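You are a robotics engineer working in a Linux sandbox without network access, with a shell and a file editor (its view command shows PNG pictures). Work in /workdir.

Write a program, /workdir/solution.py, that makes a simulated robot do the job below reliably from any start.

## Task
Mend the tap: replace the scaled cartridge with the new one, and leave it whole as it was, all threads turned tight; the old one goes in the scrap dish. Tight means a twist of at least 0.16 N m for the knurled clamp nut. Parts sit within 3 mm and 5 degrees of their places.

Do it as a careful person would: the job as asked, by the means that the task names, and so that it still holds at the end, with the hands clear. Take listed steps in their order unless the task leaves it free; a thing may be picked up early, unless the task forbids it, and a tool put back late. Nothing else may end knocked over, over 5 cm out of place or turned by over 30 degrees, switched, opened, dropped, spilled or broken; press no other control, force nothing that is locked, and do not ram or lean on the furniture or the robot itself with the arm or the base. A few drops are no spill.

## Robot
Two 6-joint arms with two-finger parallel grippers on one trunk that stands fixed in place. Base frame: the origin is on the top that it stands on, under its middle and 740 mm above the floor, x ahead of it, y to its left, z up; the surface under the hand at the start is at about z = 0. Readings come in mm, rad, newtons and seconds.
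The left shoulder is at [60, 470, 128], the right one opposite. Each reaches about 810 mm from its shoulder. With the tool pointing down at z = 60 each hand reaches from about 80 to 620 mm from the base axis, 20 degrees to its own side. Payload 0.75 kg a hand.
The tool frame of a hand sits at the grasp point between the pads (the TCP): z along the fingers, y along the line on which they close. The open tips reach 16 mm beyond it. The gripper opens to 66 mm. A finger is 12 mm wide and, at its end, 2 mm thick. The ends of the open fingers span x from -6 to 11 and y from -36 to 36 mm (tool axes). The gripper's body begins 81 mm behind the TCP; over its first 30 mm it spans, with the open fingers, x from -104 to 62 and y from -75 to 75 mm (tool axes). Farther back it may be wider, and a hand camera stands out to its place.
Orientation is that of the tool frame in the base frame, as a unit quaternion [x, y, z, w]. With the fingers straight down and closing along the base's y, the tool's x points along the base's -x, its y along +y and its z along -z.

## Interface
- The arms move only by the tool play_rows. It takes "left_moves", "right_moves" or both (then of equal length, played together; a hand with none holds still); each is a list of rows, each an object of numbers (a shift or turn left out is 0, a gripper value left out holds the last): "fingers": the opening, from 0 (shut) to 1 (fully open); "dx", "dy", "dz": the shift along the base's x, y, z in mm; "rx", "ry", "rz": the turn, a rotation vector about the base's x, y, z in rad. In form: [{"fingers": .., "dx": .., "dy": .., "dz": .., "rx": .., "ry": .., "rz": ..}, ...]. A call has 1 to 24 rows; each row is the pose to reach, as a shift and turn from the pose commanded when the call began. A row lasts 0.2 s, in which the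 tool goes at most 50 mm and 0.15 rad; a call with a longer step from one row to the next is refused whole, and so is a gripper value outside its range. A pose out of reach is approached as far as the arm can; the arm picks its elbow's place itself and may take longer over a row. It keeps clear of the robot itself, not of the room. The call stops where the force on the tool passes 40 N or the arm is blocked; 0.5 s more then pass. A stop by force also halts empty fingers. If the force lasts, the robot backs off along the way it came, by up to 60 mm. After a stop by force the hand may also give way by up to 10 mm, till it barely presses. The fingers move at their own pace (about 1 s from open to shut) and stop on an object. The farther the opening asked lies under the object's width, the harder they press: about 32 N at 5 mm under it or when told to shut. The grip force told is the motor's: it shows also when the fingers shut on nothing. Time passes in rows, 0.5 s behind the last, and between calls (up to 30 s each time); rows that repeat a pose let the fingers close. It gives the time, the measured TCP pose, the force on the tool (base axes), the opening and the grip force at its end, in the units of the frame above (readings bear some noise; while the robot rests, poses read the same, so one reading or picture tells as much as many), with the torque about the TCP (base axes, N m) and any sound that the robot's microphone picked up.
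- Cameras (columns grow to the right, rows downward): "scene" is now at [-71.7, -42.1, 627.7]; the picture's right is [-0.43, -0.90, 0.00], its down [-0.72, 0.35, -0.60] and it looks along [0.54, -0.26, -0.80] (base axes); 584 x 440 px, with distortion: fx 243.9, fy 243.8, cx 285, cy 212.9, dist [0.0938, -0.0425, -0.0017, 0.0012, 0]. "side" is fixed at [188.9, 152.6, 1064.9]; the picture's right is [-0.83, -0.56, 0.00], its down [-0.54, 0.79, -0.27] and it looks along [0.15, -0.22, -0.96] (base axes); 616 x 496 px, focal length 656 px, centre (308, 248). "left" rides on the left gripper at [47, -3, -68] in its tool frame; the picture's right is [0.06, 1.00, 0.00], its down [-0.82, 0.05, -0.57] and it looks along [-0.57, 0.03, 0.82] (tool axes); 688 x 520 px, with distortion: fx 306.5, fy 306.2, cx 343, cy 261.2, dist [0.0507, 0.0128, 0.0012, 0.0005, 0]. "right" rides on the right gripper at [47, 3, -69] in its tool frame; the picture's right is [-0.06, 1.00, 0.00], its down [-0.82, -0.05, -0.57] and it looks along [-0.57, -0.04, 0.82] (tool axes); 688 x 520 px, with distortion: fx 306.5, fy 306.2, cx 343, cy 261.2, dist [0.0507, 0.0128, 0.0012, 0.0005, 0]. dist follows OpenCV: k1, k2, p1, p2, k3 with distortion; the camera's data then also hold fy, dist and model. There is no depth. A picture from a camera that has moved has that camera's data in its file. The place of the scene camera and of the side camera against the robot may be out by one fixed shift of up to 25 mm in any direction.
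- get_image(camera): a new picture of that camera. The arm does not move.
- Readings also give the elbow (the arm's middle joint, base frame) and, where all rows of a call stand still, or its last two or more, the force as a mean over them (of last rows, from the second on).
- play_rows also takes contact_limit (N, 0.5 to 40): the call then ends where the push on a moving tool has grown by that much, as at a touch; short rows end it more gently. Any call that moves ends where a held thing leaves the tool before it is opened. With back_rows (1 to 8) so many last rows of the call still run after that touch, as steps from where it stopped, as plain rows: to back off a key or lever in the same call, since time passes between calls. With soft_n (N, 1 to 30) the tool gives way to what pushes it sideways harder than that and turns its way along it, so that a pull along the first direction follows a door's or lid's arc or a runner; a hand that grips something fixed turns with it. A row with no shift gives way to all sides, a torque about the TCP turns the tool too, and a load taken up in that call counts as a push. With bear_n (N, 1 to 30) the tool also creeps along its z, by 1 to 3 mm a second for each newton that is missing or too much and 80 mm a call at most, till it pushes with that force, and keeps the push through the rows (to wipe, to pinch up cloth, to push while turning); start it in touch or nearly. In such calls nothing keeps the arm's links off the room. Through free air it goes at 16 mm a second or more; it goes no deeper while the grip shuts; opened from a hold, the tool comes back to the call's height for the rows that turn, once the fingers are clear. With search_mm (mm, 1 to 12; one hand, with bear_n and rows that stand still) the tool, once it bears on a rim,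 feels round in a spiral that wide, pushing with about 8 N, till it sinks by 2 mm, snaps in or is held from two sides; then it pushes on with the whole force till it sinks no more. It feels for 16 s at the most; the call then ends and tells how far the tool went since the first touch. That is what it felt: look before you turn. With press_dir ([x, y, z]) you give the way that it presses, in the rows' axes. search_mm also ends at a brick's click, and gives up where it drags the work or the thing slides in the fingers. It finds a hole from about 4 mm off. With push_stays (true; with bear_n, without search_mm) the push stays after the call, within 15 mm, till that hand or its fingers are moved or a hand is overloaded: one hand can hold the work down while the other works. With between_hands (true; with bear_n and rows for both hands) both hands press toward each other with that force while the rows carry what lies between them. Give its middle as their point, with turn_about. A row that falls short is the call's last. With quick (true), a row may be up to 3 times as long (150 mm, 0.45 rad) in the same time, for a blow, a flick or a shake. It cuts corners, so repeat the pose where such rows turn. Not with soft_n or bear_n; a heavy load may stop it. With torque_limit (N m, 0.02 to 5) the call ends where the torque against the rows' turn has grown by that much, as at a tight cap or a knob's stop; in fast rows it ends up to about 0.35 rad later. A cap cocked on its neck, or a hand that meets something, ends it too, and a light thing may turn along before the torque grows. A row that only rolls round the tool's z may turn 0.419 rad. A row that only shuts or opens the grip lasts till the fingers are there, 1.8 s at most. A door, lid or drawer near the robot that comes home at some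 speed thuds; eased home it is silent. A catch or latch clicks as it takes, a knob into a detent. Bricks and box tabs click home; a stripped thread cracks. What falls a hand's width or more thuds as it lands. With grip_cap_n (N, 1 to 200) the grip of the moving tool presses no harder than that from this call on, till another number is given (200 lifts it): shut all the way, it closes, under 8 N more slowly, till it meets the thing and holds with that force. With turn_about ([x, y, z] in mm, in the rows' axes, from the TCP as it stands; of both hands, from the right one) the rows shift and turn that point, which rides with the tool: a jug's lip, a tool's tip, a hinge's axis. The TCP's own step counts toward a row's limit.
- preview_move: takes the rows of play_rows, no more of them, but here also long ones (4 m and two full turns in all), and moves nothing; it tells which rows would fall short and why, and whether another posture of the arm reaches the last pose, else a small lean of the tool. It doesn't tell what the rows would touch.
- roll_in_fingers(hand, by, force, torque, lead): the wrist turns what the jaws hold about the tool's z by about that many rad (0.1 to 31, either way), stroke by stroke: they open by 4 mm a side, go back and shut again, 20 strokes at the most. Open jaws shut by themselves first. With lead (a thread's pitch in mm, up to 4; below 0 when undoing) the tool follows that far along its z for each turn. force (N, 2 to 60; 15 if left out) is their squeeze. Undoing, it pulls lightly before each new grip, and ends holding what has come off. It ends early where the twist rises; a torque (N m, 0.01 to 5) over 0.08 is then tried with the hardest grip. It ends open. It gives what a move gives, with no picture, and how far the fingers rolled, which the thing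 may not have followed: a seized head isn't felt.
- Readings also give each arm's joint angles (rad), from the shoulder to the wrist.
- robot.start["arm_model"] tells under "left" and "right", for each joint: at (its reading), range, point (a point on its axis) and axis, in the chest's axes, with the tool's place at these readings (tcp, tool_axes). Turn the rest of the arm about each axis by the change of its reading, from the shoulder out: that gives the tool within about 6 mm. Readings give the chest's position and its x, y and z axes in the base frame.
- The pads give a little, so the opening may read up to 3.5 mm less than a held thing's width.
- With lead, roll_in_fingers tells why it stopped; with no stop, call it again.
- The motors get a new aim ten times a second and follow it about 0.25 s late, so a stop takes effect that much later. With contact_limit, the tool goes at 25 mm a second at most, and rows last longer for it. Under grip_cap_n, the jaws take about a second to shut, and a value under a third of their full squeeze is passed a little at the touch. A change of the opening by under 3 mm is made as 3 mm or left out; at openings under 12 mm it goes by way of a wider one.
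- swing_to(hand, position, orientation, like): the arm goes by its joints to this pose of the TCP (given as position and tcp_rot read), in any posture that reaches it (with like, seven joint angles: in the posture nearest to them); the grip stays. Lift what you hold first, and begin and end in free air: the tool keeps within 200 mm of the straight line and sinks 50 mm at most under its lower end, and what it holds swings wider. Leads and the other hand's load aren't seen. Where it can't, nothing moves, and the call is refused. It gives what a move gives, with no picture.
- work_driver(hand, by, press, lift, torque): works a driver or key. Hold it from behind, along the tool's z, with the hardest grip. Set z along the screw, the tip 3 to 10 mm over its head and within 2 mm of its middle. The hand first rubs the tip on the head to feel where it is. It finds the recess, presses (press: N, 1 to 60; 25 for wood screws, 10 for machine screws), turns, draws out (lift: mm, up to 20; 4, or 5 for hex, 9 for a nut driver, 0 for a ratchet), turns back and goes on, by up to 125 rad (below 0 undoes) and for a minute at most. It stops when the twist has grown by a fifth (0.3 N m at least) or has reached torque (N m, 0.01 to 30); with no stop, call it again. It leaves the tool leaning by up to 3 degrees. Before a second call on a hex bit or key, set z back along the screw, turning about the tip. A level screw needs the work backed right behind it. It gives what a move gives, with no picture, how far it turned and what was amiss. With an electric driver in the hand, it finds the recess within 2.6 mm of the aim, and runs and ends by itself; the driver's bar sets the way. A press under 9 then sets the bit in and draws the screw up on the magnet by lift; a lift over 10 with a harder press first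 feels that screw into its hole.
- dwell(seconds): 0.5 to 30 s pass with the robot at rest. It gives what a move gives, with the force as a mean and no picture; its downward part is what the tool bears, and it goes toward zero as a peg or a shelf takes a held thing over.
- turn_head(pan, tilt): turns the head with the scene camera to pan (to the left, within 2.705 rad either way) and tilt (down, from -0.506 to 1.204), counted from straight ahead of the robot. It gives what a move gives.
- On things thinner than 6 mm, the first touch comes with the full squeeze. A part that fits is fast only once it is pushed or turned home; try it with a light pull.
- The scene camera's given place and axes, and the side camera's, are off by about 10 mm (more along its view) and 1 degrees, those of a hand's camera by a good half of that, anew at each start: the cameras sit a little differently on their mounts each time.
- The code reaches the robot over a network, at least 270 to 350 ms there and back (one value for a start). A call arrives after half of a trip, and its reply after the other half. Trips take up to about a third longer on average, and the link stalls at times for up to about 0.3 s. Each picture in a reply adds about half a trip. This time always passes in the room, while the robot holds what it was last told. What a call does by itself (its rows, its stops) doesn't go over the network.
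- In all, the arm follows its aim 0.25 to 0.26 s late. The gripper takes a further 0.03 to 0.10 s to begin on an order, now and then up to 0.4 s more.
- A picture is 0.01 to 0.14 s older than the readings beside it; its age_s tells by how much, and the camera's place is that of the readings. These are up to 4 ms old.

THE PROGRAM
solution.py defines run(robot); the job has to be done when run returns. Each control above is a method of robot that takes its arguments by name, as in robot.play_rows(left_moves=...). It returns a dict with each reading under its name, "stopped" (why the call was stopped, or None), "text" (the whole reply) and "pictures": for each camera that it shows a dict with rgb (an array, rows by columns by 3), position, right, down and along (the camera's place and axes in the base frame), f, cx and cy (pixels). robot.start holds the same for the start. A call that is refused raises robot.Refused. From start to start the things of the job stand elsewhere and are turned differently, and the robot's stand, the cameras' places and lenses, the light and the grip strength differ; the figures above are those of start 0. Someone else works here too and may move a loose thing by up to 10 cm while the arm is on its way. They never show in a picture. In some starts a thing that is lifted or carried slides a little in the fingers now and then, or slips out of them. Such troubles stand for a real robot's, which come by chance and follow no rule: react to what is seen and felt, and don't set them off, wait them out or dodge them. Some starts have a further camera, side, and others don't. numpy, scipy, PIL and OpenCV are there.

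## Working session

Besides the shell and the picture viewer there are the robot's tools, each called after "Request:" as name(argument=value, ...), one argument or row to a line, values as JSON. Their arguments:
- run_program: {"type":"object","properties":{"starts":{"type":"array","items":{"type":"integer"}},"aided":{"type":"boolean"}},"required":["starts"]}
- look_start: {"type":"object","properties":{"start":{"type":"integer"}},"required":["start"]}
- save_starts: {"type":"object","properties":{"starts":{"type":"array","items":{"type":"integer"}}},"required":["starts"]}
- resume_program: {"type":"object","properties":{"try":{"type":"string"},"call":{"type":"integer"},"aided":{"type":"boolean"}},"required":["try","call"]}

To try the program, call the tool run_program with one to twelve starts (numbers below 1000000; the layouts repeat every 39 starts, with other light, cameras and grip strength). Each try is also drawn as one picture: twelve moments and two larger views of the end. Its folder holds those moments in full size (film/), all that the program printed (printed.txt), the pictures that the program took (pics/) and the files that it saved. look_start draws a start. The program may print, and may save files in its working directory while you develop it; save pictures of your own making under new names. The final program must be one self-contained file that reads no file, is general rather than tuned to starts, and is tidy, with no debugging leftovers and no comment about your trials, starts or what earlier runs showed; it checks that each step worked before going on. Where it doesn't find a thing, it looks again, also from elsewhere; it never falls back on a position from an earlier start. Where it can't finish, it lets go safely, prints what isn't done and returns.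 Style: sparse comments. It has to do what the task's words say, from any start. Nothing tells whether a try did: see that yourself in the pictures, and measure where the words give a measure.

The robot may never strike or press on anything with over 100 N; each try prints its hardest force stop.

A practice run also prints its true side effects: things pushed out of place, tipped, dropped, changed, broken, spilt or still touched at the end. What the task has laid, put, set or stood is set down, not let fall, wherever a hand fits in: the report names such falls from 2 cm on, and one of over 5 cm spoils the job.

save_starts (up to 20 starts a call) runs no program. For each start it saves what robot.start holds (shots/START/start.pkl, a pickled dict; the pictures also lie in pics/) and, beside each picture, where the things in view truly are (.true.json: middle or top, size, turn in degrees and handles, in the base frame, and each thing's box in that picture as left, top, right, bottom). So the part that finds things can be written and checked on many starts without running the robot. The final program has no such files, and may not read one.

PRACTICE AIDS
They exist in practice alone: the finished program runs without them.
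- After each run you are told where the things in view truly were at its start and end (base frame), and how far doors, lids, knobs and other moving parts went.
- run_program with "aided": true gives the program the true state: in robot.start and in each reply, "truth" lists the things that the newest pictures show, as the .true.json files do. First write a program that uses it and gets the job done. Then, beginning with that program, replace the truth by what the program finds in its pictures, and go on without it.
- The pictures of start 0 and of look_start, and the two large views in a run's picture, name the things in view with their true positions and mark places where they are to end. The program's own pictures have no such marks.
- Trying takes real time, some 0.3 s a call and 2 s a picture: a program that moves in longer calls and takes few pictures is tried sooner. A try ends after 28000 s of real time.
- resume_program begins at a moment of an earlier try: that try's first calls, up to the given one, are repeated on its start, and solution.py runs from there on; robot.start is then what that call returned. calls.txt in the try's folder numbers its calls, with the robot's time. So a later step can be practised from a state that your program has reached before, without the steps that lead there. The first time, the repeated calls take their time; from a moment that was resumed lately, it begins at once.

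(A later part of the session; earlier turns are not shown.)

```bash
cd /workdir && ls runs/020_start2 runs/020_start6 | head -60; grep -v -e settle -e "look " -e measure -e drive runs/020_start2/printed.txt | cut -c1-170 | head -170
```

```text
runs/020_start2:
calls.txt
ck00_0.pkl
ck01_39.pkl
ck02_67.pkl
ck03_91.pkl
ck04_114.pkl
ck05_180.pkl
ck06_203.pkl
ck06_232.pkl
ck07_256.pkl
ck07_335.pkl
ck07_377.pkl
ck08_422.pkl
ck09_477.pkl
ck09_481.pkl
ck10_568.pkl
ck11_596.pkl
ck12_633.pkl
ck13_667.pkl
film
film.png
log.pkl
pics
printed.txt
solution.py

runs/020_start6:
calls.txt
ck00_0.pkl
ck01_37.pkl
ck02_64.pkl
ck03_89.pkl
ck04_115.pkl
ck05_177.pkl
ck06_199.pkl
ck06_232.pkl
ck07_251.pkl
ck08_289.pkl
ck09_321.pkl
ck10_408.pkl
ck11_436.pkl
ck12_471.pkl
ck13_522.pkl
film
film.png
log.pkl
pics
printed.txt
solution.py
   0 p0   == 0 find the things t 0 real 0
   6 p2      search 77 100 [308.84  42.13] [339.    40.     0.86]
   8 p3      search 78 100 [319.65  37.81] [318.    67.     0.91]
  10 p4   facing [1.26 3.27]
  24 p10     search 76 100 [320.7  34.7] [300.    28.     7.22]
  26 p11     search 78 100 [317.57  36.27] [333.    49.     7.22]
  39 p17  calib [ 1.55  0.22 -0.05 -5.02  0.71  1.79] [ 4.57 -0.48 -5.48] [-0.21  0.07 -0.33  1.77  0.14 -5.12] [-2.93  3.77  6.9 ]
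  39 p17    find scrap dish 0.79 [ 274.17 -271.12]
  39 p17    find new cartridge 0.52 [ 458.67 -215.94]
  39 p17  == 1 take off the lever t 90 real 119
  39 p17   plan lever park left [-89.26   0.  ] [234.21 208.49   8.  ]
  42 p18        T lever [319.9  32.2] z [160.0, 198.0] yaw -124.0 tilt 0
  47 p19     grip 46.0 33.0
  57 p20     in hand [ 4.04  0.02 22.27] [ 0.14 -0.06] width 46.0
  57 p20        T lever [319.9  34.2] z [181.0, 220.0] yaw -124.0 tilt 0
  59 p21     in hand [ 4.14  0.11 22.1 ] [ 0.14 -0.06] width 46.0
  59 p21        T lever [237.9 205.2] z [91.0, 131.0] yaw -124.0 tilt 1
  63 p21     down at [234.82 208.45   7.6 ]
  67 p22        T lever [237.4 203.8] z [8.0, 46.0] yaw -123.0 tilt 0
  67 p22  == 2 take off the shroud t 145 real 205
  67 p22   plan shroud park left [-59.13   0.  ] [384.71 237.07   8.  ]
  69 p23        T shroud [319.  33.] z [98.0, 160.0] yaw -124.0 tilt 0
  73 p24     grip 50.7 33.0
  81 p25     in hand [ 2.94  0.05 46.71] [0.61 0.09] width 50.7
  81 p25        T shroud [318.  33.] z [184.0, 245.0] yaw -124.0 tilt 0
  83 p26     in hand [ 3.07  0.1  46.4 ] [0.61 0.09] width 50.7
  83 p26        T shroud [388. 233.] z [92.0, 154.0] yaw -125.0 tilt 0
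  87 p26     down at [384.43 237.16   7.52]
  91 p27        T shroud [387. 233.] z [8.0, 69.0] yaw -124.0 tilt 0
  91 p27  == 3 take off the limiter ring t 186 real 271
  91 p27   plan limiter ring park left [-74.34   0.  ] [473.95 176.2    8.  ]
  93 p28        T limiter ring [320.  33.] z [149.0, 157.0] yaw -124.0 tilt 0
  98 p29     grip 28.9 22.6
 104 p30     in hand [ 3.43  0.11 20.82] [ 0.37 -0.3 ] width 28.9
 104 p30        T limiter ring [322.  33.] z [184.0, 192.0] yaw -124.0 tilt 0
 106 p31     in hand [ 3.65  0.1  20.5 ] [ 0.37 -0.3 ] width 28.9
 106 p31        T limiter ring [474. 172.] z [90.0, 99.0] yaw -124.0 tilt 0
 110 p31     down at [473.76 175.62   8.39]
 114 p32        T limiter ring [476. 171.] z [8.0, 16.0] yaw -123.0 tilt 0
 114 p32  == 4 take off the clamp nut t 224 real 329
 116 p33        T clamp nut [319.  33.] z [104.0, 145.0] yaw -124.0 tilt 0
 124 p35        T clamp nut [319.  33.] z [104.0, 145.0] yaw -124.0 tilt 0
 124 p35        T tap [319.8  33.1] z [8.0, 116.0] yaw -124.0 tilt 0
 128 p35     grip 44.9 32.8 [-0.3  -0.14  0.01]
 129 p35     stroke [-0.35 -0.06 -0.04] [ 6.4 -8.5  0.9] 44.9 [316.66  37.72 136.7 ]
 133 p36        T clamp nut [319.  33.] z [105.0, 147.0] yaw -164.0 tilt 0
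 133 p36        T tap [318.4  33.4] z [8.0, 116.0] yaw -125.0 tilt 0
 137 p36     grip 44.5 32.6 [ 0.   -0.36  0.02]
 138 p36     stroke [ 0.28  0.   -0.08] [ 2.6 -2.8  1.9] 44.5 [317.07  36.46 137.18]
 142 p37        T clamp nut [319.  33.] z [107.0, 148.0] yaw 155.0 tilt 0
 142 p37        T tap [318.4  33.4] z [8.0, 116.0] yaw -125.0 tilt 0
 146 p37     grip 43.7 32.8 [-0.26  0.01  0.02]
 147 p37     stroke [-0.04  0.15 -0.08] [ 5.1 -7.3  3.3] 43.7 [316.59  37.44 136.34]
 151 p38        T clamp nut [319.  33.] z [108.0, 149.0] yaw 116.0 tilt 0
 151 p38        T tap [318.4  33.4] z [8.0, 116.0] yaw -125.0 tilt 0
 153 p38     grip 44.9 32.5 [ 0.35 -0.12 -0.04]
 154 p38     stroke [-0.18 -0.14  0.03] [ 2.4 -3.4  1.1] 44.9 [316.32  38.47 137.8 ]
 161 p38   plan clamp nut park left [-59.32   0.  ] [231.22 -60.99   8.  ]
 163 p39        T clamp nut [319.  33.] z [109.0, 150.0] yaw 77.0 tilt 0
 166 p40     grip 43.7 32.6
 170 p41     in hand [ 3.85  0.09 33.94] [0.29 0.01] width 43.7
 170 p41        T clamp nut [318.  34.] z [188.0, 229.0] yaw 77.0 tilt 0
 172 p42     in hand [ 4.29  0.19 33.61] [0.29 0.01] width 43.7
 172 p42        T clamp nut [231. -66.] z [88.0, 130.0] yaw 77.0 tilt 0
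 176 p42     down at [231.77 -59.4    7.69]
 180 p43        T clamp nut [234. -64.] z [8.0, 49.0] yaw 76.0 tilt 0
 180 p43  == 5 take off the thrust collar t 346 real 528
 180 p43   plan thrust collar park left [-89.26   0.  ] [474.73 251.41   8.  ]
 182 p44        T thrust collar [319.  33.] z [134.0, 142.0] yaw -125.0 tilt 1
 187 p45     grip 27.7 22.7
 192 p46     in hand [ 2.77  0.03 22.11] [-0.5   0.31] width 27.7
 192 p46        T thrust collar [320.  32.] z [184.0, 193.0] yaw -125.0 tilt 0
 194 p47     in hand [ 2.91  0.04 21.85] [-0.5   0.31] width 27.7
 194 p47        T thrust collar [477. 249.] z [93.0, 101.0] yaw -126.0 tilt 0
 199 p47     down at [473.28 250.65   5.63]
 203 p48        T thrust collar [476. 247.] z [8.0, 16.0] yaw -125.0 tilt 0
 203 p48  == 6 put the old cartridge in the scrap dish t 386 real 586
 203 p48   plan old cartridge scrap right [63.19 12.  ] [ 274.17 -271.12   12.  ]
 207 p49        T old cartridge [319.  33.] z [98.0, 172.0] yaw -125.0 tilt 0
 211 p50     grip 28.5 32.6
Trying again: the old cartridge won't come off
 232 p51  == 6 put the old cartridge in the scrap dish t 434 real 666
 232 p51   plan old cartridge scrap right [63.09 12.  ] [ 274.17 -271.12   12.  ]
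 234 p52        T old cartridge [321.  38.] z [106.0, 183.0] yaw -125.0 tilt 6
 238 p53     grip 28.5 33.1
 246 p54     in hand [12.55 -0.49 41.49] [-18.33   0.06] width 28.5
 246 p54        T old cartridge [321.  38.] z [134.0, 211.0] yaw -126.0 tilt 9
 248 p55     in hand [12.55 -0.48 41.42] [-18.33   0.06] width 28.5
 248 p55        T old cartridge [ 277. -271.] z [100.0, 175.0] yaw -126.0 tilt 2
 248 p55    find scrap dish 0.73 [ 272.84 -270.09]
 252 p55     down at [ 273.95 -270.14   12.28]
 256 p56        T old cartridge [ 273. -274.] z [12.0, 86.0] yaw -127.0 tilt 0
 256 p56  == 7 fit the new cartridge t 473 real 729
 256 p56   plan new cartridge fit_on right [32.52 12.  ] [317.4   38.53  98.  ]
 258 p57        T new cartridge [ 463. -222.] z [8.0, 82.0] yaw 77.0 tilt 0
 262 p58     grip 28.5 32.9
 264 p59     in hand [ 8.82 -0.07 42.84] [-11.65   0.19] width 28.5
 264 p59        T new cartridge [ 461. -224.] z [84.0, 159.0] yaw 76.0 tilt 1
 266 p60     in hand [ 9.12 -0.04 42.76] [-11.65   0.19] width 28.5
 266 p60        T new cartridge [320.  35.] z [125.0, 199.0] yaw 76.0 tilt 0
 290 p61        T new cartridge [317.  32.] z [105.0, 182.0] yaw 76.0 tilt 4
 290 p61        T tap [318.4  34.4] z [8.0, 116.0] yaw -125.0 tilt 0
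 290 p61        T new cartridge [317.  32.] z [105.0, 182.0] yaw 76.0 tilt 4
 312 p62        T new cartridge [315.  30.] z [102.0, 182.0] yaw 76.0 tilt 10
 312 p62        T tap [318.4  34.4] z [8.0, 116.0] yaw -125.0 tilt 0
 312 p62        T new cartridge [315.  30.] z [102.0, 182.0] yaw 76.0 tilt 10
 334 p63        T new cartridge [315.  30.] z [102.0, 182.0] yaw 76.0 tilt 10
 334 p63        T tap [318.4  34.4] z [8.0, 116.0] yaw -125.0 tilt 0
 334 p63        T new cartridge [315.  30.] z [102.0, 182.0] yaw 76.0 tilt 10
Trying again: the new cartridge isn't in its place
 335 p63  == 7 fit the new cartridge t 594 real 960
 335 p63   plan new cartridge fit_on left [-59.89   0.  ] [316.15  36.91  98.  ]
 339 p64    find clamp nut 0.62 [239.49 -45.32]
 339 p64        T new cartridge [315.  30.] z [102.0, 182.0] yaw 76.0 tilt 10
 344 p65     grip 30.4 32.8
 352 p66     in hand [ 7.06 -0.75 43.84] [-6.23 -0.08] width 29.2
 352 p66        T new cartridge [315.  33.] z [133.0, 210.0] yaw 76.0 tilt 4
 354 p67     in hand [ 6.95 -1.14 43.95] [-6.23 -0.08] width 29.2
 354 p67        T new cartridge [317.  34.] z [126.0, 203.0] yaw 75.0 tilt 6
 376 p68        T new cartridge [316.  35.] z [98.0, 175.0] yaw 75.0 tilt 5
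 376 p68        T tap [318.4  34.4] z [8.0, 116.0] yaw -125.0 tilt 0
 376 p68        T new cartridge [316.  35.] z [98.0, 175.0] yaw 75.0 tilt 5
Trying again: the new cartridge isn't in its place
 377 p68  == 7 fit the new cartridge t 662 real 1083
 377 p68   plan new cartridge fit_on left [-59.56   0.  ] [315.6   38.78  98.  ]
 379 p69        T new cartridge [316.  35.] z [98.0, 175.0] yaw 75.0 tilt 5
 385 p70     grip 28.9 33.1
 396 p71     in hand [ 4.72 -1.27 36.61] [ 0.19 -0.18] width 28.9
 396 p71        T new cartridge [312.  34.] z [127.0, 205.0] yaw 75.0 tilt 5
 398 p72     in hand [ 6.73 -1.08 37.62] [-2.7  -0.18] width 28.9
 398 p72        T new cartridge [317.  37.] z [128.0, 205.0] yaw 75.0 tilt 4
 422 p73        T new cartridge [316.  36.] z [98.0, 175.0] yaw 75.0 tilt 5
 422 p73        T tap [318.4  33.4] z [8.0, 116.0] yaw -125.0 tilt 0
 422 p73        T new cartridge [316.  36.] z [98.0, 175.0] yaw 75.0 tilt 5
 422 p73     stem 0.6 [ 0.92  3.71 98.  ]
 422 p73  == 8 fit the thrust collar t 725 real 1205
 422 p73   plan thrust collar fit_on left [-87.84   0.  ] [313.21  41.35 134.  ]
 424 p74        T thrust collar [476. 247.] z [8.0, 16.0] yaw -125.0 tilt 0
 430 p75     grip 27.3 23.1
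 432 p76     in hand [ 0.42  0.01 20.88] [ 0.44 -0.6 ] width 27.3
 432 p76        T thrust collar [472. 246.] z [85.0, 93.0] yaw -125.0 tilt 1
 434 p77     in hand [ 0.83 -0.07 20.4 ] [ 0.44 -0.6 ] width 27.3
 434 p77        T thrust collar [315.  37.] z [186.0, 195.0] yaw -125.0 tilt 1
 437 p78     in hand [ 0.25  0.11 21.09] [ 0.44 -0.6 ] width 27.3
 437 p78        T thrust collar [316.  37.] z [160.0, 168.0] yaw -126.0 tilt 0
 457 p79        T thrust collar [316.  37.] z [134.0, 145.0] yaw -126.0 tilt 6
 457 p79        T tap [318.4  33.4] z [8.0, 116.0] yaw -125.0 tilt 0
 457 p79        T new cartridge [316.  36.] z [97.0, 175.0] yaw 75.0 tilt 6
 477 p80        T thrust collar [317.  37.] z [133.0, 144.0] yaw -125.0 tilt 4
 477 p80        T tap [318.4  33.4] z [8.0, 116.0] yaw -125.0 tilt 0
 477 p80        T new cartridge [317.  36.] z [97.0, 174.0] yaw 75.0 tilt 4
 477 p80     stem 0.64 [ 1.67  2.36 98.  ]
 477 p80  == 9 fit the clamp nut t 812 real 1370
 477 p80   plan clamp nut fit_on left [-55.5   0. ] [315.66  38.84 104.  ]
Trying again: the clamp nut isn't where it should be
 481 p82    find clamp nut 0.98 [232.88 -59.48]
 481 p82  == 9 fit the clamp nut t 818 real 1377
 481 p82   plan clamp nut fit_on left [-72.   0.] [315.47  39.01 104.  ]
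 483 p83        T clamp nut [234. -64.] z [8.0, 49.0] yaw 76.0 tilt 0
 487 p84     grip 44.9 32.7
 489 p85     in hand [ 2.38  0.24 33.45] [-0.32  0.08] width 44.9
 489 p85        T clamp nut [234. -66.] z [91.0, 133.0] yaw 76.0 tilt 0
 491 p86     in hand [ 2.38  0.19 33.51] [-0.32  0.08] width 44.9
 491 p86        T clamp nut [316.  34.] z [179.0, 221.0] yaw 76.0 tilt 0
 495 p87     in hand [ 2.44  0.12 33.45] [-0.32  0.08] width 44.9
 495 p87        T clamp nut [318.  35.] z [126.0, 168.0] yaw 76.0 tilt 0
 508 p88        T clamp nut [318.  34.] z [109.0, 150.0] yaw 74.0 tilt 0
 508 p88        T tap [318.4  33.4] z [8.0, 116.0] yaw -125.0 tilt 0
 508 p88        T new cartridge [317.  35.] z [98.0, 173.0] yaw 75.0 tilt 2
 508 p88     stem 0.67 [ 0.82  1.69 98.  ]
```

View /workdir/runs/020_start2/film.png

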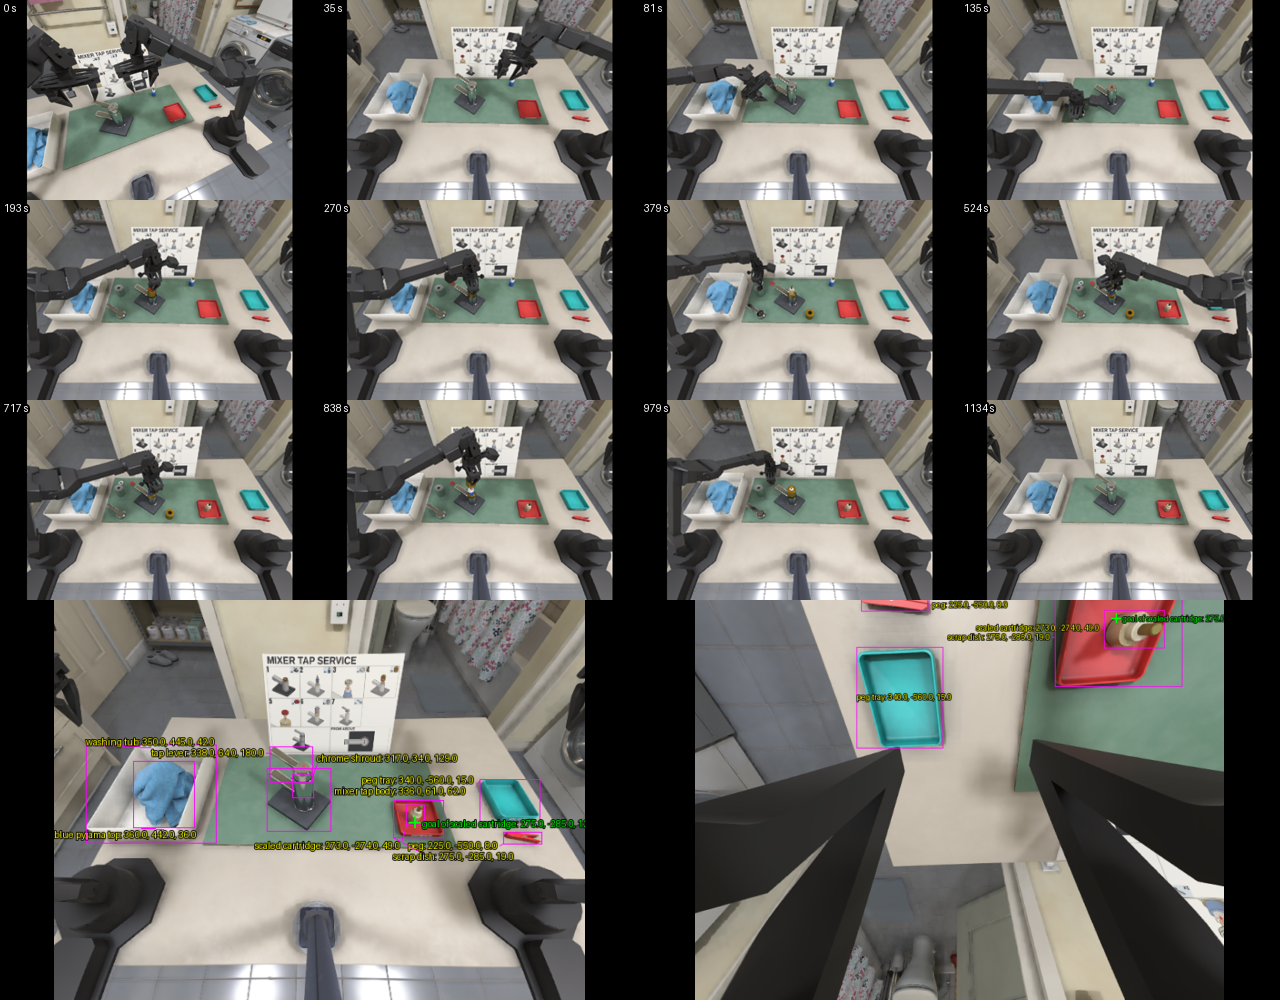

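```bash
cd /workdir && awk '$1>=207 && $1<=335' runs/020_start2/printed.txt | cut -c1-150
```

```text
 207 p49     look 54 54 [316.51  36.1 ] 55.3 [-0.64 -0.03 -0.12 -0.59 -0.1  -0.05]
 207 p49     measure old cartridge outline 0.56 colour 0.99 [ 0.6 -0.1  0. ] tilt [0. 0.] spin 0.0 at [317.11  36.    98.  ]
 207 p49        T old cartridge [319.  33.] z [98.0, 172.0] yaw -125.0 tilt 0
 207 p49        settle 0 [ 2.44 -0.06  7.42] [ 0.69 -0.21  0.  ]
 207 p49        settle 0 [  2.44  -0.06 -51.08] [ 0.69 -0.21  0.  ]
 208 p49        settle 1 [-3.38 -0.05 -1.2 ] [ 0.56 -0.27  0.27]
 209 p49        settle 2 [-0.68  0.38 -1.49] [ 0.64 -0.32  0.06]
 210 p50     look 40 40 [316.6   35.91] 55.23 [-0.1   0.05  0.07 -0.1   0.16 -0.07]
 210 p50     measure old cartridge outline 0.51 colour 0.97 [0.18 0.66 0.  ] tilt [0. 0.] spin 0.0 at [317.38  36.47  98.  ]
 210 p50        settle 0 [-0.    0.78 -2.9 ] [ 0.66 -0.37  0.03]
 211 p50     grip 28.5 32.6
 212 p50        drive 2.51 went -0.23 [316.87  36.32 142.55] F [ -9.9 -19.9  -1.8] 28.5
 213 p50        drive 4.81 went -0.07 [317.03  36.59 142.61] F [4.  6.7 0.6] 28.5
 214 p50        drive 7.12 went -0.08 [317.41  37.14 142.7 ] F [5.9 9.6 2.6] 28.5
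 215 p50        drive 9.44 went -0.0 [317.4   37.22 142.7 ] F [ 7.2 14.   2.1] 28.5
 216 p50        drive 11.77 went -0.0 [317.48  37.29 142.7 ] F [ 2.1  2.5 -5.3] 28.5
 217 p50        drive 14.1 went 0.0 [317.48  37.29 142.7 ] F [ 5.7 12.6 -2.8] 28.5
 218 p50        drive 16.43 went -0.0 [317.48  37.37 142.71] F [ 3.8  9.3 -5.8] 28.5
 219 p50        drive 18.7 went -0.1 [317.67  37.56 142.81] F [ 6.9 15.4 -3.4] 28.5
 220 p50        drive 20.94 went -0.1 [317.46  37.81 142.91] F [ -4.  -10.8 -17. ] 28.5
 221 p50        drive 23.18 went -0.12 [317.57  37.88 143.03] F [ -3.1  -6.4 -17.7] 28.5
 222 p50        drive 25.24 went -0.38 [317.82  38.36 143.41] F [ 9.  18.7 -6.4] 28.5
 223 p50        drive 26.94 went -0.83 [318.7   39.36 144.24] F [12.3 24.3 -5.5] 28.5
 224 p50        drive 29.05 went -0.0 [318.69  39.43 144.25] F [  8.3  15.9 -11.6] 28.5
 225 p50        drive 28.97 went -3.61 [319.21  40.56 147.86] F [  1.8   3.6 -15.8] 28.5
 226 p50        drive 29.49 went -2.42 [319.47  40.8  150.28] F [ -0.1  -0.1 -19. ] 28.5
 227 p50        drive 30.38 went -2.08 [319.35  40.96 152.36] F [  3.6   7.1 -16.6] 28.5
 232 p51     look 49 49 [316.79  37.2 ] 55.27 [-0.05 -0.75 -0.32 -0.16  0.14 -0.13]
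 232 p51     measure old cartridge outline 0.48 colour 0.99 [2.46 3.56 4.18] tilt [0. 0.] spin 0.0 at [319.25  40.76 109.18]
 232 p51  == 6 put the old cartridge in the scrap dish t 434 real 666
 232 p51   plan old cartridge scrap right [63.09 12.  ] [ 274.17 -271.12   12.  ]
 234 p52     look 51 51 [316.82  37.33] 55.24 [-0.01 -0.02 -0.01  0.02  0.01  0.03]
 234 p52     measure old cartridge outline 0.5 colour 0.97 [0.08 0.03 0.  ] tilt [0. 0.] spin 0.0 at [319.36  40.92 109.18]
 234 p52        T old cartridge [321.  38.] z [106.0, 183.0] yaw -125.0 tilt 6
 234 p52        settle 0 [ 0.21  1.14 -1.04] [ 0.36 -0.2  -0.22]
 234 p52        settle 0 [  0.21   1.14 -59.54] [ 0.36 -0.2  -0.22]
 235 p52        settle 1 [ 0.46  1.24 -1.92] [0.16 0.01 0.13]
 236 p53     look 40 40 [316.86  37.18] 55.19 [-0.08  0.29  0.31 -0.06  0.33 -0.02]
 236 p53     measure old cartridge outline 0.46 colour 0.93 [-0.21 -0.47  0.  ] tilt [0. 0.] spin 0.0 at [319.18  40.29 109.18]
 236 p53        settle 0 [ 0.29  0.77 -3.12] [ 0.21 -0.02  0.13]
 237 p53        settle 1 [ 0.17  0.36 -2.93] [0.13 0.02 0.12]
 238 p53     grip 28.5 33.1
 239 p53        drive 2.61 went -0.01 [318.58  40.17 151.01] F [-4.9 -8.7  0.7] 28.5
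 240 p53        drive 4.89 went -0.03 [318.59  40.3  151.04] F [4.6 8.1 5.3] 28.5
 241 p53        drive 7.2 went 0.03 [318.6   40.4  151.01] F [-1.2 -1.4 -0.2] 28.5
 242 p53        drive 9.5 went -0.0 [318.69  40.39 151.01] F [5.6 8.9 3.5] 28.5
 243 p53        drive 8.39 went -5.19 [319.26  41.65 156.2 ] F [2.3 4.2 4.4] 28.5
 244 p53        drive 5.63 went -7.64 [320.45  43.63 163.84] F [ -5.  -10.3  -6.3] 28.5
 246 p54     look 41 41 [316.88  37.38] 55.2 [-0.24  0.09  0.14 -0.1   0.18  0.07]
 246 p54     measure old cartridge outline 0.4 colour 0.96 [ 1.15  0.55 -0.8 ] tilt [-0.03 -0.19] spin 0.0 at [320.09  41.52 136.37]
 246 p54     measure old cartridge outline 0.53 colour 0.95 [-2.48 -4.22 -0.59] tilt [2.97 5.67] spin 0.0 at [317.6   37.3  135.78]
 246 p54     measure old cartridge outline 0.53 colour 0.95 [ 0.03  0.06 -0.04] tilt [2.97 5.67] spin 0.0 at [317.63  37.36 135.74]
 246 p54     in hand [12.55 -0.49 41.49] [-18.33   0.06] width 28.5
 246 p54        T old cartridge [321.  38.] z [134.0, 211.0] yaw -126.0 tilt 9
 248 p55     look 28 28 [316.59  38.04] 55.34 [0.46 0.06 0.67 0.41 0.68 0.05]
 248 p55     measure old cartridge outline 0.52 colour 0.95 [-0.03 -0.01  0.07] tilt [-0.26 -0.31] spin 0.0 at [ 277.06 -267.87  100.69]
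 248 p55     measure old cartridge outline 0.52 colour 0.95 [ 0.    0.04 -0.04] tilt [-0.22 -0.23] spin 0.0 at [ 277.06 -267.83  100.65]
 248 p55     measure old cartridge outline 0.52 colour 0.95 [0.52 1.03 0.22] tilt [-0.91 -1.61] spin 0.0 at [ 277.57 -266.84  100.91]
 248 p55     in hand [12.55 -0.48 41.42] [-18.33   0.06] width 28.5
 248 p55        T old cartridge [ 277. -271.] z [100.0, 175.0] yaw -126.0 tilt 2
 248 p55    find scrap dish 0.73 [ 272.84 -270.09]
 248 p55        settle 0 [ -4.22  -2.21 -85.19] [-0.31  0.26 -0.45]
 249 p55        settle 1 [-0.17  1.34 -5.04] [0.06 0.4  0.46]
 250 p55        settle 2 [0.09 1.14 0.48] [0.09 0.35 0.22]
 251 p55        drive 0.45 went 2.71 [ 272.04 -272.     55.56] F [2.1 0.6 7.9] 28.5
 252 p55        drive 4.98 went 0.04 [ 272.42 -271.39   55.52] F [ 1.7  1.2 11.6] 28.5
 252 p55     down at [ 273.95 -270.14   12.28]
 256 p56     look 61 61 [317.4   38.53] 55.11 [ 0.88  0.15  0.83  0.23  0.82 -0.24]
 256 p56     measure old cartridge outline 0.55 colour 0.8 [-1.48 -1.57  0.  ] tilt [0. 0.] spin 0.0 at [ 272.48 -271.71   12.  ]
 256 p56        T old cartridge [ 273. -274.] z [12.0, 86.0] yaw -127.0 tilt 0
 256 p56  == 7 fit the new cartridge t 473 real 729
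 256 p56   plan new cartridge fit_on right [32.52 12.  ] [317.4   38.53  98.  ]
 258 p57     look 0 0 [317.39  38.5 ] 55.11 [ 0.21  0.2   0.25 -0.04  0.15 -0.12]
 258 p57     measure new cartridge outline 0.64 colour 0.76 [ 2.94 -2.2   0.  ] tilt [0. 0.] spin 0.0 at [ 461.62 -218.13    8.  ]
 258 p57        T new cartridge [ 463. -222.] z [8.0, 82.0] yaw 77.0 tilt 0
 258 p57        settle 0 [ 1.25 -1.24  4.05] [ 0.3  -0.36  0.32]
 258 p57        settle 0 [  1.25  -1.24 -55.45] [ 0.3  -0.36  0.32]
 259 p57        settle 1 [-2.3  -1.93 -5.89] [ 0.14 -0.01  0.23]
 260 p57        settle 2 [-0.05 -0.85 -0.72] [ 0.01 -0.4  -0.29]
 261 p58     look 0 0 [317.38  38.45] 55.12 [ 0.21  0.39  0.41 -0.02  0.2  -0.08]
 261 p58     measure new cartridge outline 0.53 colour 0.76 [0.59 0.01 0.  ] tilt [0. 0.] spin 0.0 at [ 462.21 -218.13    8.  ]
 261 p58        settle 0 [ 0.65 -0.8  -2.05] [ 0.03 -0.42 -0.3 ]
 262 p58     grip 28.5 32.9
 264 p59     look 0 0 [317.39  38.39] 55.12 [0.13 0.29 0.4  0.18 0.22 0.08]
 264 p59     measure new cartridge outline 0.59 colour 0.66 [ 0.39  0.16 -0.76] tilt [0.58 0.54] spin 0.0 at [ 459.74 -219.99   84.02]
 264 p59     measure new cartridge outline 0.6 colour 0.67 [0.13 0.08 0.23] tilt [0.13 0.25] spin 0.0 at [ 459.87 -219.9    84.25]
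 264 p59     measure new cartridge outline 0.6 colour 0.67 [0.11 0.07 0.21] tilt [0.17 0.27] spin 0.0 at [ 459.86 -219.91   84.23]
 264 p59     in hand [ 8.82 -0.07 42.84] [-11.65   0.19] width 28.5
 264 p59        T new cartridge [ 461. -224.] z [84.0, 159.0] yaw 76.0 tilt 1
 266 p60     look 41 41 [316.43  37.41] 55.23 [ 0.04 -0.09 -0.02  0.04  0.05  0.  ]
 266 p60     measure new cartridge outline 0.6 colour 0.65 [-0.28 -0.15  0.02] tilt [ 0.2  -0.29] spin 0.0 at [317.52  38.51 125.  ]
 266 p60     measure new cartridge outline 0.6 colour 0.64 [-0.01 -0.   -0.23] tilt [ 0.62 -0.02] spin 0.0 at [317.51  38.51 124.76]
 266 p60     measure new cartridge outline 0.6 colour 0.64 [0.56 0.35 0.36] tilt [-0.63 -0.82] spin 0.0 at [318.08  38.87 125.36]
 266 p60     in hand [ 9.12 -0.04 42.76] [-11.65   0.19] width 28.5
 266 p60        T new cartridge [320.  35.] z [125.0, 199.0] yaw 76.0 tilt 0
 266 p60        settle 0 [-1.09 -1.11  1.  ] [-0.29 -0.2  -0.27]
 266 p60        settle 0 [-1.09 -1.11 -5.  ] [-0.29 -0.2  -0.27]
 267 p60        settle 1 [ 1.44 -2.06 -5.09] [-0.09  0.29  0.18]
 268 p60        settle 2 [-0.38  0.1   5.06] [ 0.31 -0.3  -0.13]
 269 p60        settle 3 [-1.15  0.08 -6.57] [-0.08  0.43  0.36]
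 270 p60        settle 4 [0.7  0.   0.48] [ 0.15 -0.07  0.03]
 271 p60        drive 0.0 went 4.59 [315.47  36.79 158.65] F [ 9.3 20.9  3.5] 28.5
 272 p60        drive 1.18 went 2.2 [316.44  37.74 156.45] F [ 9.2 20.9  5.1] 28.5
 273 p60        drive 3.64 went 0.22 [316.5   37.45 156.23] F [10.4 22.1  6.1] 28.5
 274 p60        drive 5.88 went 0.05 [316.55  37.37 156.18] F [0.7 2.6 1.6] 28.5
 275 p60        drive 8.18 went -0.01 [316.45  37.26 156.19] F [ 9.2 18.9  9.1] 28.5
 276 p60        drive 10.36 went 0.16 [316.69  36.9  156.03] F [ 7.2 12.8  8.8] 28.5
 277 p60        drive 12.68 went -0.02 [316.74  36.72 156.05] F [4.  4.8 5.3] 28.5
 278 p60        drive 14.92 went 0.12 [316.65  36.69 155.93] F [ 6.6 11.6  9.6] 28.5
 279 p60        drive 17.32 went -0.13 [316.7   36.47 156.06] F [11.3 20.3 15.6] 28.5
 280 p60        drive 19.55 went 0.09 [316.16  36.11 155.98] F [4.  6.2 9.6] 28.5
 281 p60        drive 21.82 went 0.17 [316.31  35.93 155.81] F [ 5.1  7.1 15. ] 28.5
 282 p60        drive 23.91 went 0.47 [316.16  35.84 155.34] F [ 3.9  6.6 16. ] 28.5
 283 p60        drive 24.4 went 2.8 [315.49  35.42 152.53] F [ 1.8 -0.7 14. ] 28.5
 284 p60        drive 25.31 went 2.37 [315.56  35.75 150.16] F [ 8.  13.8 19.7] 28.5
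 285 p60        drive 27.46 went 0.23 [315.47  35.56 149.93] F [ 3.6  3.2 17.7] 28.5
 286 p60        drive 29.69 went 0.08 [315.47  35.49 149.85] F [ 1.8 -1.4 17.5] 28.5
 290 p61     look 51 51 [316.32  37.01] 55.23 [-0.25 -0.2  -0.13 -0.28 -0.02 -0.05]
 290 p61     measure new cartridge outline 0.59 colour 0.75 [ 1.   -0.87 -0.55] tilt [0. 0.] spin 0.0 at [314.92  34.84 105.62]
 290 p61        T new cartridge [317.  32.] z [105.0, 182.0] yaw 76.0 tilt 4
 290 p61        T tap [318.4  34.4] z [8.0, 116.0] yaw -125.0 tilt 0
 290 p61        T new cartridge [317.  32.] z [105.0, 182.0] yaw 76.0 tilt 4
 291 p61        settle 0 [ -0.4   -0.59 -36.88] [ 0.01 -0.01  0.01]
 292 p61        settle 1 [-0.16  0.05 -1.4 ] [ 0.25 -0.15  0.16]
 293 p61        drive 1.13 went 2.31 [315.75  35.19 163.08] F [ 9.5 21.5  4.8] 22.6
 294 p61        drive 2.39 went 2.09 [316.    35.67 160.99] F [ 8.5 18.1  6.6] 22.6
 295 p61        drive 4.62 went 0.13 [316.    35.57 160.86] F [-1.  -1.2 -1.7] 22.6
 296 p61        drive 7.02 went -0.12 [315.96  35.48 160.98] F [0.3 2.2 0.8] 22.2
 297 p61        drive 9.28 went 0.09 [316.03  35.37 160.89] F [3.2 7.2 3.7] 22.2
 298 p61        drive 11.61 went -0.01 [315.93  35.09 160.9 ] F [ 9.4 19.3 11.2] 22.2
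 299 p61        drive 13.88 went 0.1 [315.7   34.54 160.8 ] F [2.9 4.4 5.8] 22.2
 300 p61        drive 15.88 went 0.56 [314.66  33.47 160.24] F [2.  2.3 7.5] 22.6
 301 p61        drive 17.19 went 1.77 [313.8   32.78 158.47] F [ 6.7 11.9 17.4] 22.6
 302 p61        drive 19.57 went 0.09 [313.74  32.75 158.38] F [ 5.1  9.5 18.9] 22.6
 303 p61        drive 21.92 went 0.0 [313.74  32.75 158.38] F [ 0.3 -0.6 14.7] 22.6
 304 p61        drive 24.0 went 0.41 [313.46  32.57 157.96] F [ 1.   0.5 15.5] 22.6
 305 p61        drive 26.66 went -0.23 [313.42  32.73 158.2 ] F [-2.4 -9.  16. ] 22.6
 306 p61        drive 29.0 went 0.02 [313.4   32.59 158.18] F [ 6.  11.  26.2] 22.6
 312 p62     look 56 56 [316.18  36.94] 55.22 [-0.26 -0.24 -0.21 -0.26 -0.13 -0.03]
 312 p62     measure new cartridge outline 0.53 colour 0.61 [-1.88 -1.86  5.87] tilt [0. 0.] spin 0.0 at [312.9   32.91 103.87]
 312 p62        T new cartridge [315.  30.] z [102.0, 182.0] yaw 76.0 tilt 10
 312 p62        T tap [318.4  34.4] z [8.0, 116.0] yaw -125.0 tilt 0
 312 p62        T new cartridge [315.  30.] z [102.0, 182.0] yaw 76.0 tilt 10
 313 p62        settle 0 [ -0.68  -0.09 -37.5 ] [ 0.35 -0.15 -0.1 ]
 314 p62        settle 1 [ 0.3  -0.4  -2.09] [ 0.5  -0.27  0.12]
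 315 p62        drive 0.65 went 3.05 [312.95  32.53 161.27] F [10.6 21.6  5. ] 22.6
 316 p62        drive 1.32 went 3.0 [313.06  32.01 158.27] F [10.4 22.   4.2] 22.6
 317 p62        drive 3.97 went 0.1 [313.26  32.48 158.17] F [ 9.3 20.3  6.5] 22.6
 318 p62        drive 6.32 went 0.01 [313.3   32.57 158.16] F [2.1 5.4 1.9] 22.2
 319 p62        drive 8.63 went 0.07 [311.93  32.23 158.09] F [-1.4 -3.5 -1. ] 22.6
 320 p62        drive 10.86 went 0.31 [311.09  32.42 157.78] F [ 6.3 12.2  9.9] 22.6
 321 p62        drive 13.26 went -0.0 [310.98  32.38 157.78] F [ 7.  15.  13.3] 22.6
 322 p62        drive 15.64 went 0.01 [310.96  32.3  157.77] F [ 5.2  9.7 12.4] 22.6
 323 p62        drive 18.01 went 0.0 [310.96  32.3  157.77] F [ 2.2  5.  12.2] 22.6
 324 p62        drive 20.33 went 0.1 [311.12  32.1  157.68] F [ 4.   8.1 12.8] 22.2
 325 p62        drive 22.74 went -0.02 [311.21  31.98 157.7 ] F [-3.6 -7.6  8.3] 22.2
 326 p62        drive 25.23 went -0.06 [311.1   31.94 157.76] F [ 4.4  8.3 17.1] 22.2
 327 p62        drive 27.61 went 0.02 [311.13  31.92 157.73] F [ 6.4 13.3 22.7] 22.2
 328 p62        drive 30.12 went -0.2 [311.02  31.95 157.93] F [ 1.5  2.1 20.7] 22.2
 334 p63     look 57 57 [316.15  36.91] 55.16 [-0.06 -0.14 -0.09 -0.31  0.   -0.23]
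 334 p63     measure new cartridge outline 0.54 colour 0.64 [0.28 0.42 4.1 ] tilt [0. 0.] spin 0.0 at [313.14  33.32 102.1 ]
 334 p63        T new cartridge [315.  30.] z [102.0, 182.0] yaw 76.0 tilt 10
 334 p63        T tap [318.4  34.4] z [8.0, 116.0] yaw -125.0 tilt 0
 334 p63        T new cartridge [315.  30.] z [102.0, 182.0] yaw 76.0 tilt 10
 335 p63  == 7 fit the new cartridge t 594 real 960
 335 p63   plan new cartridge fit_on left [-59.89   0.  ] [316.15  36.91  98.  ]
```

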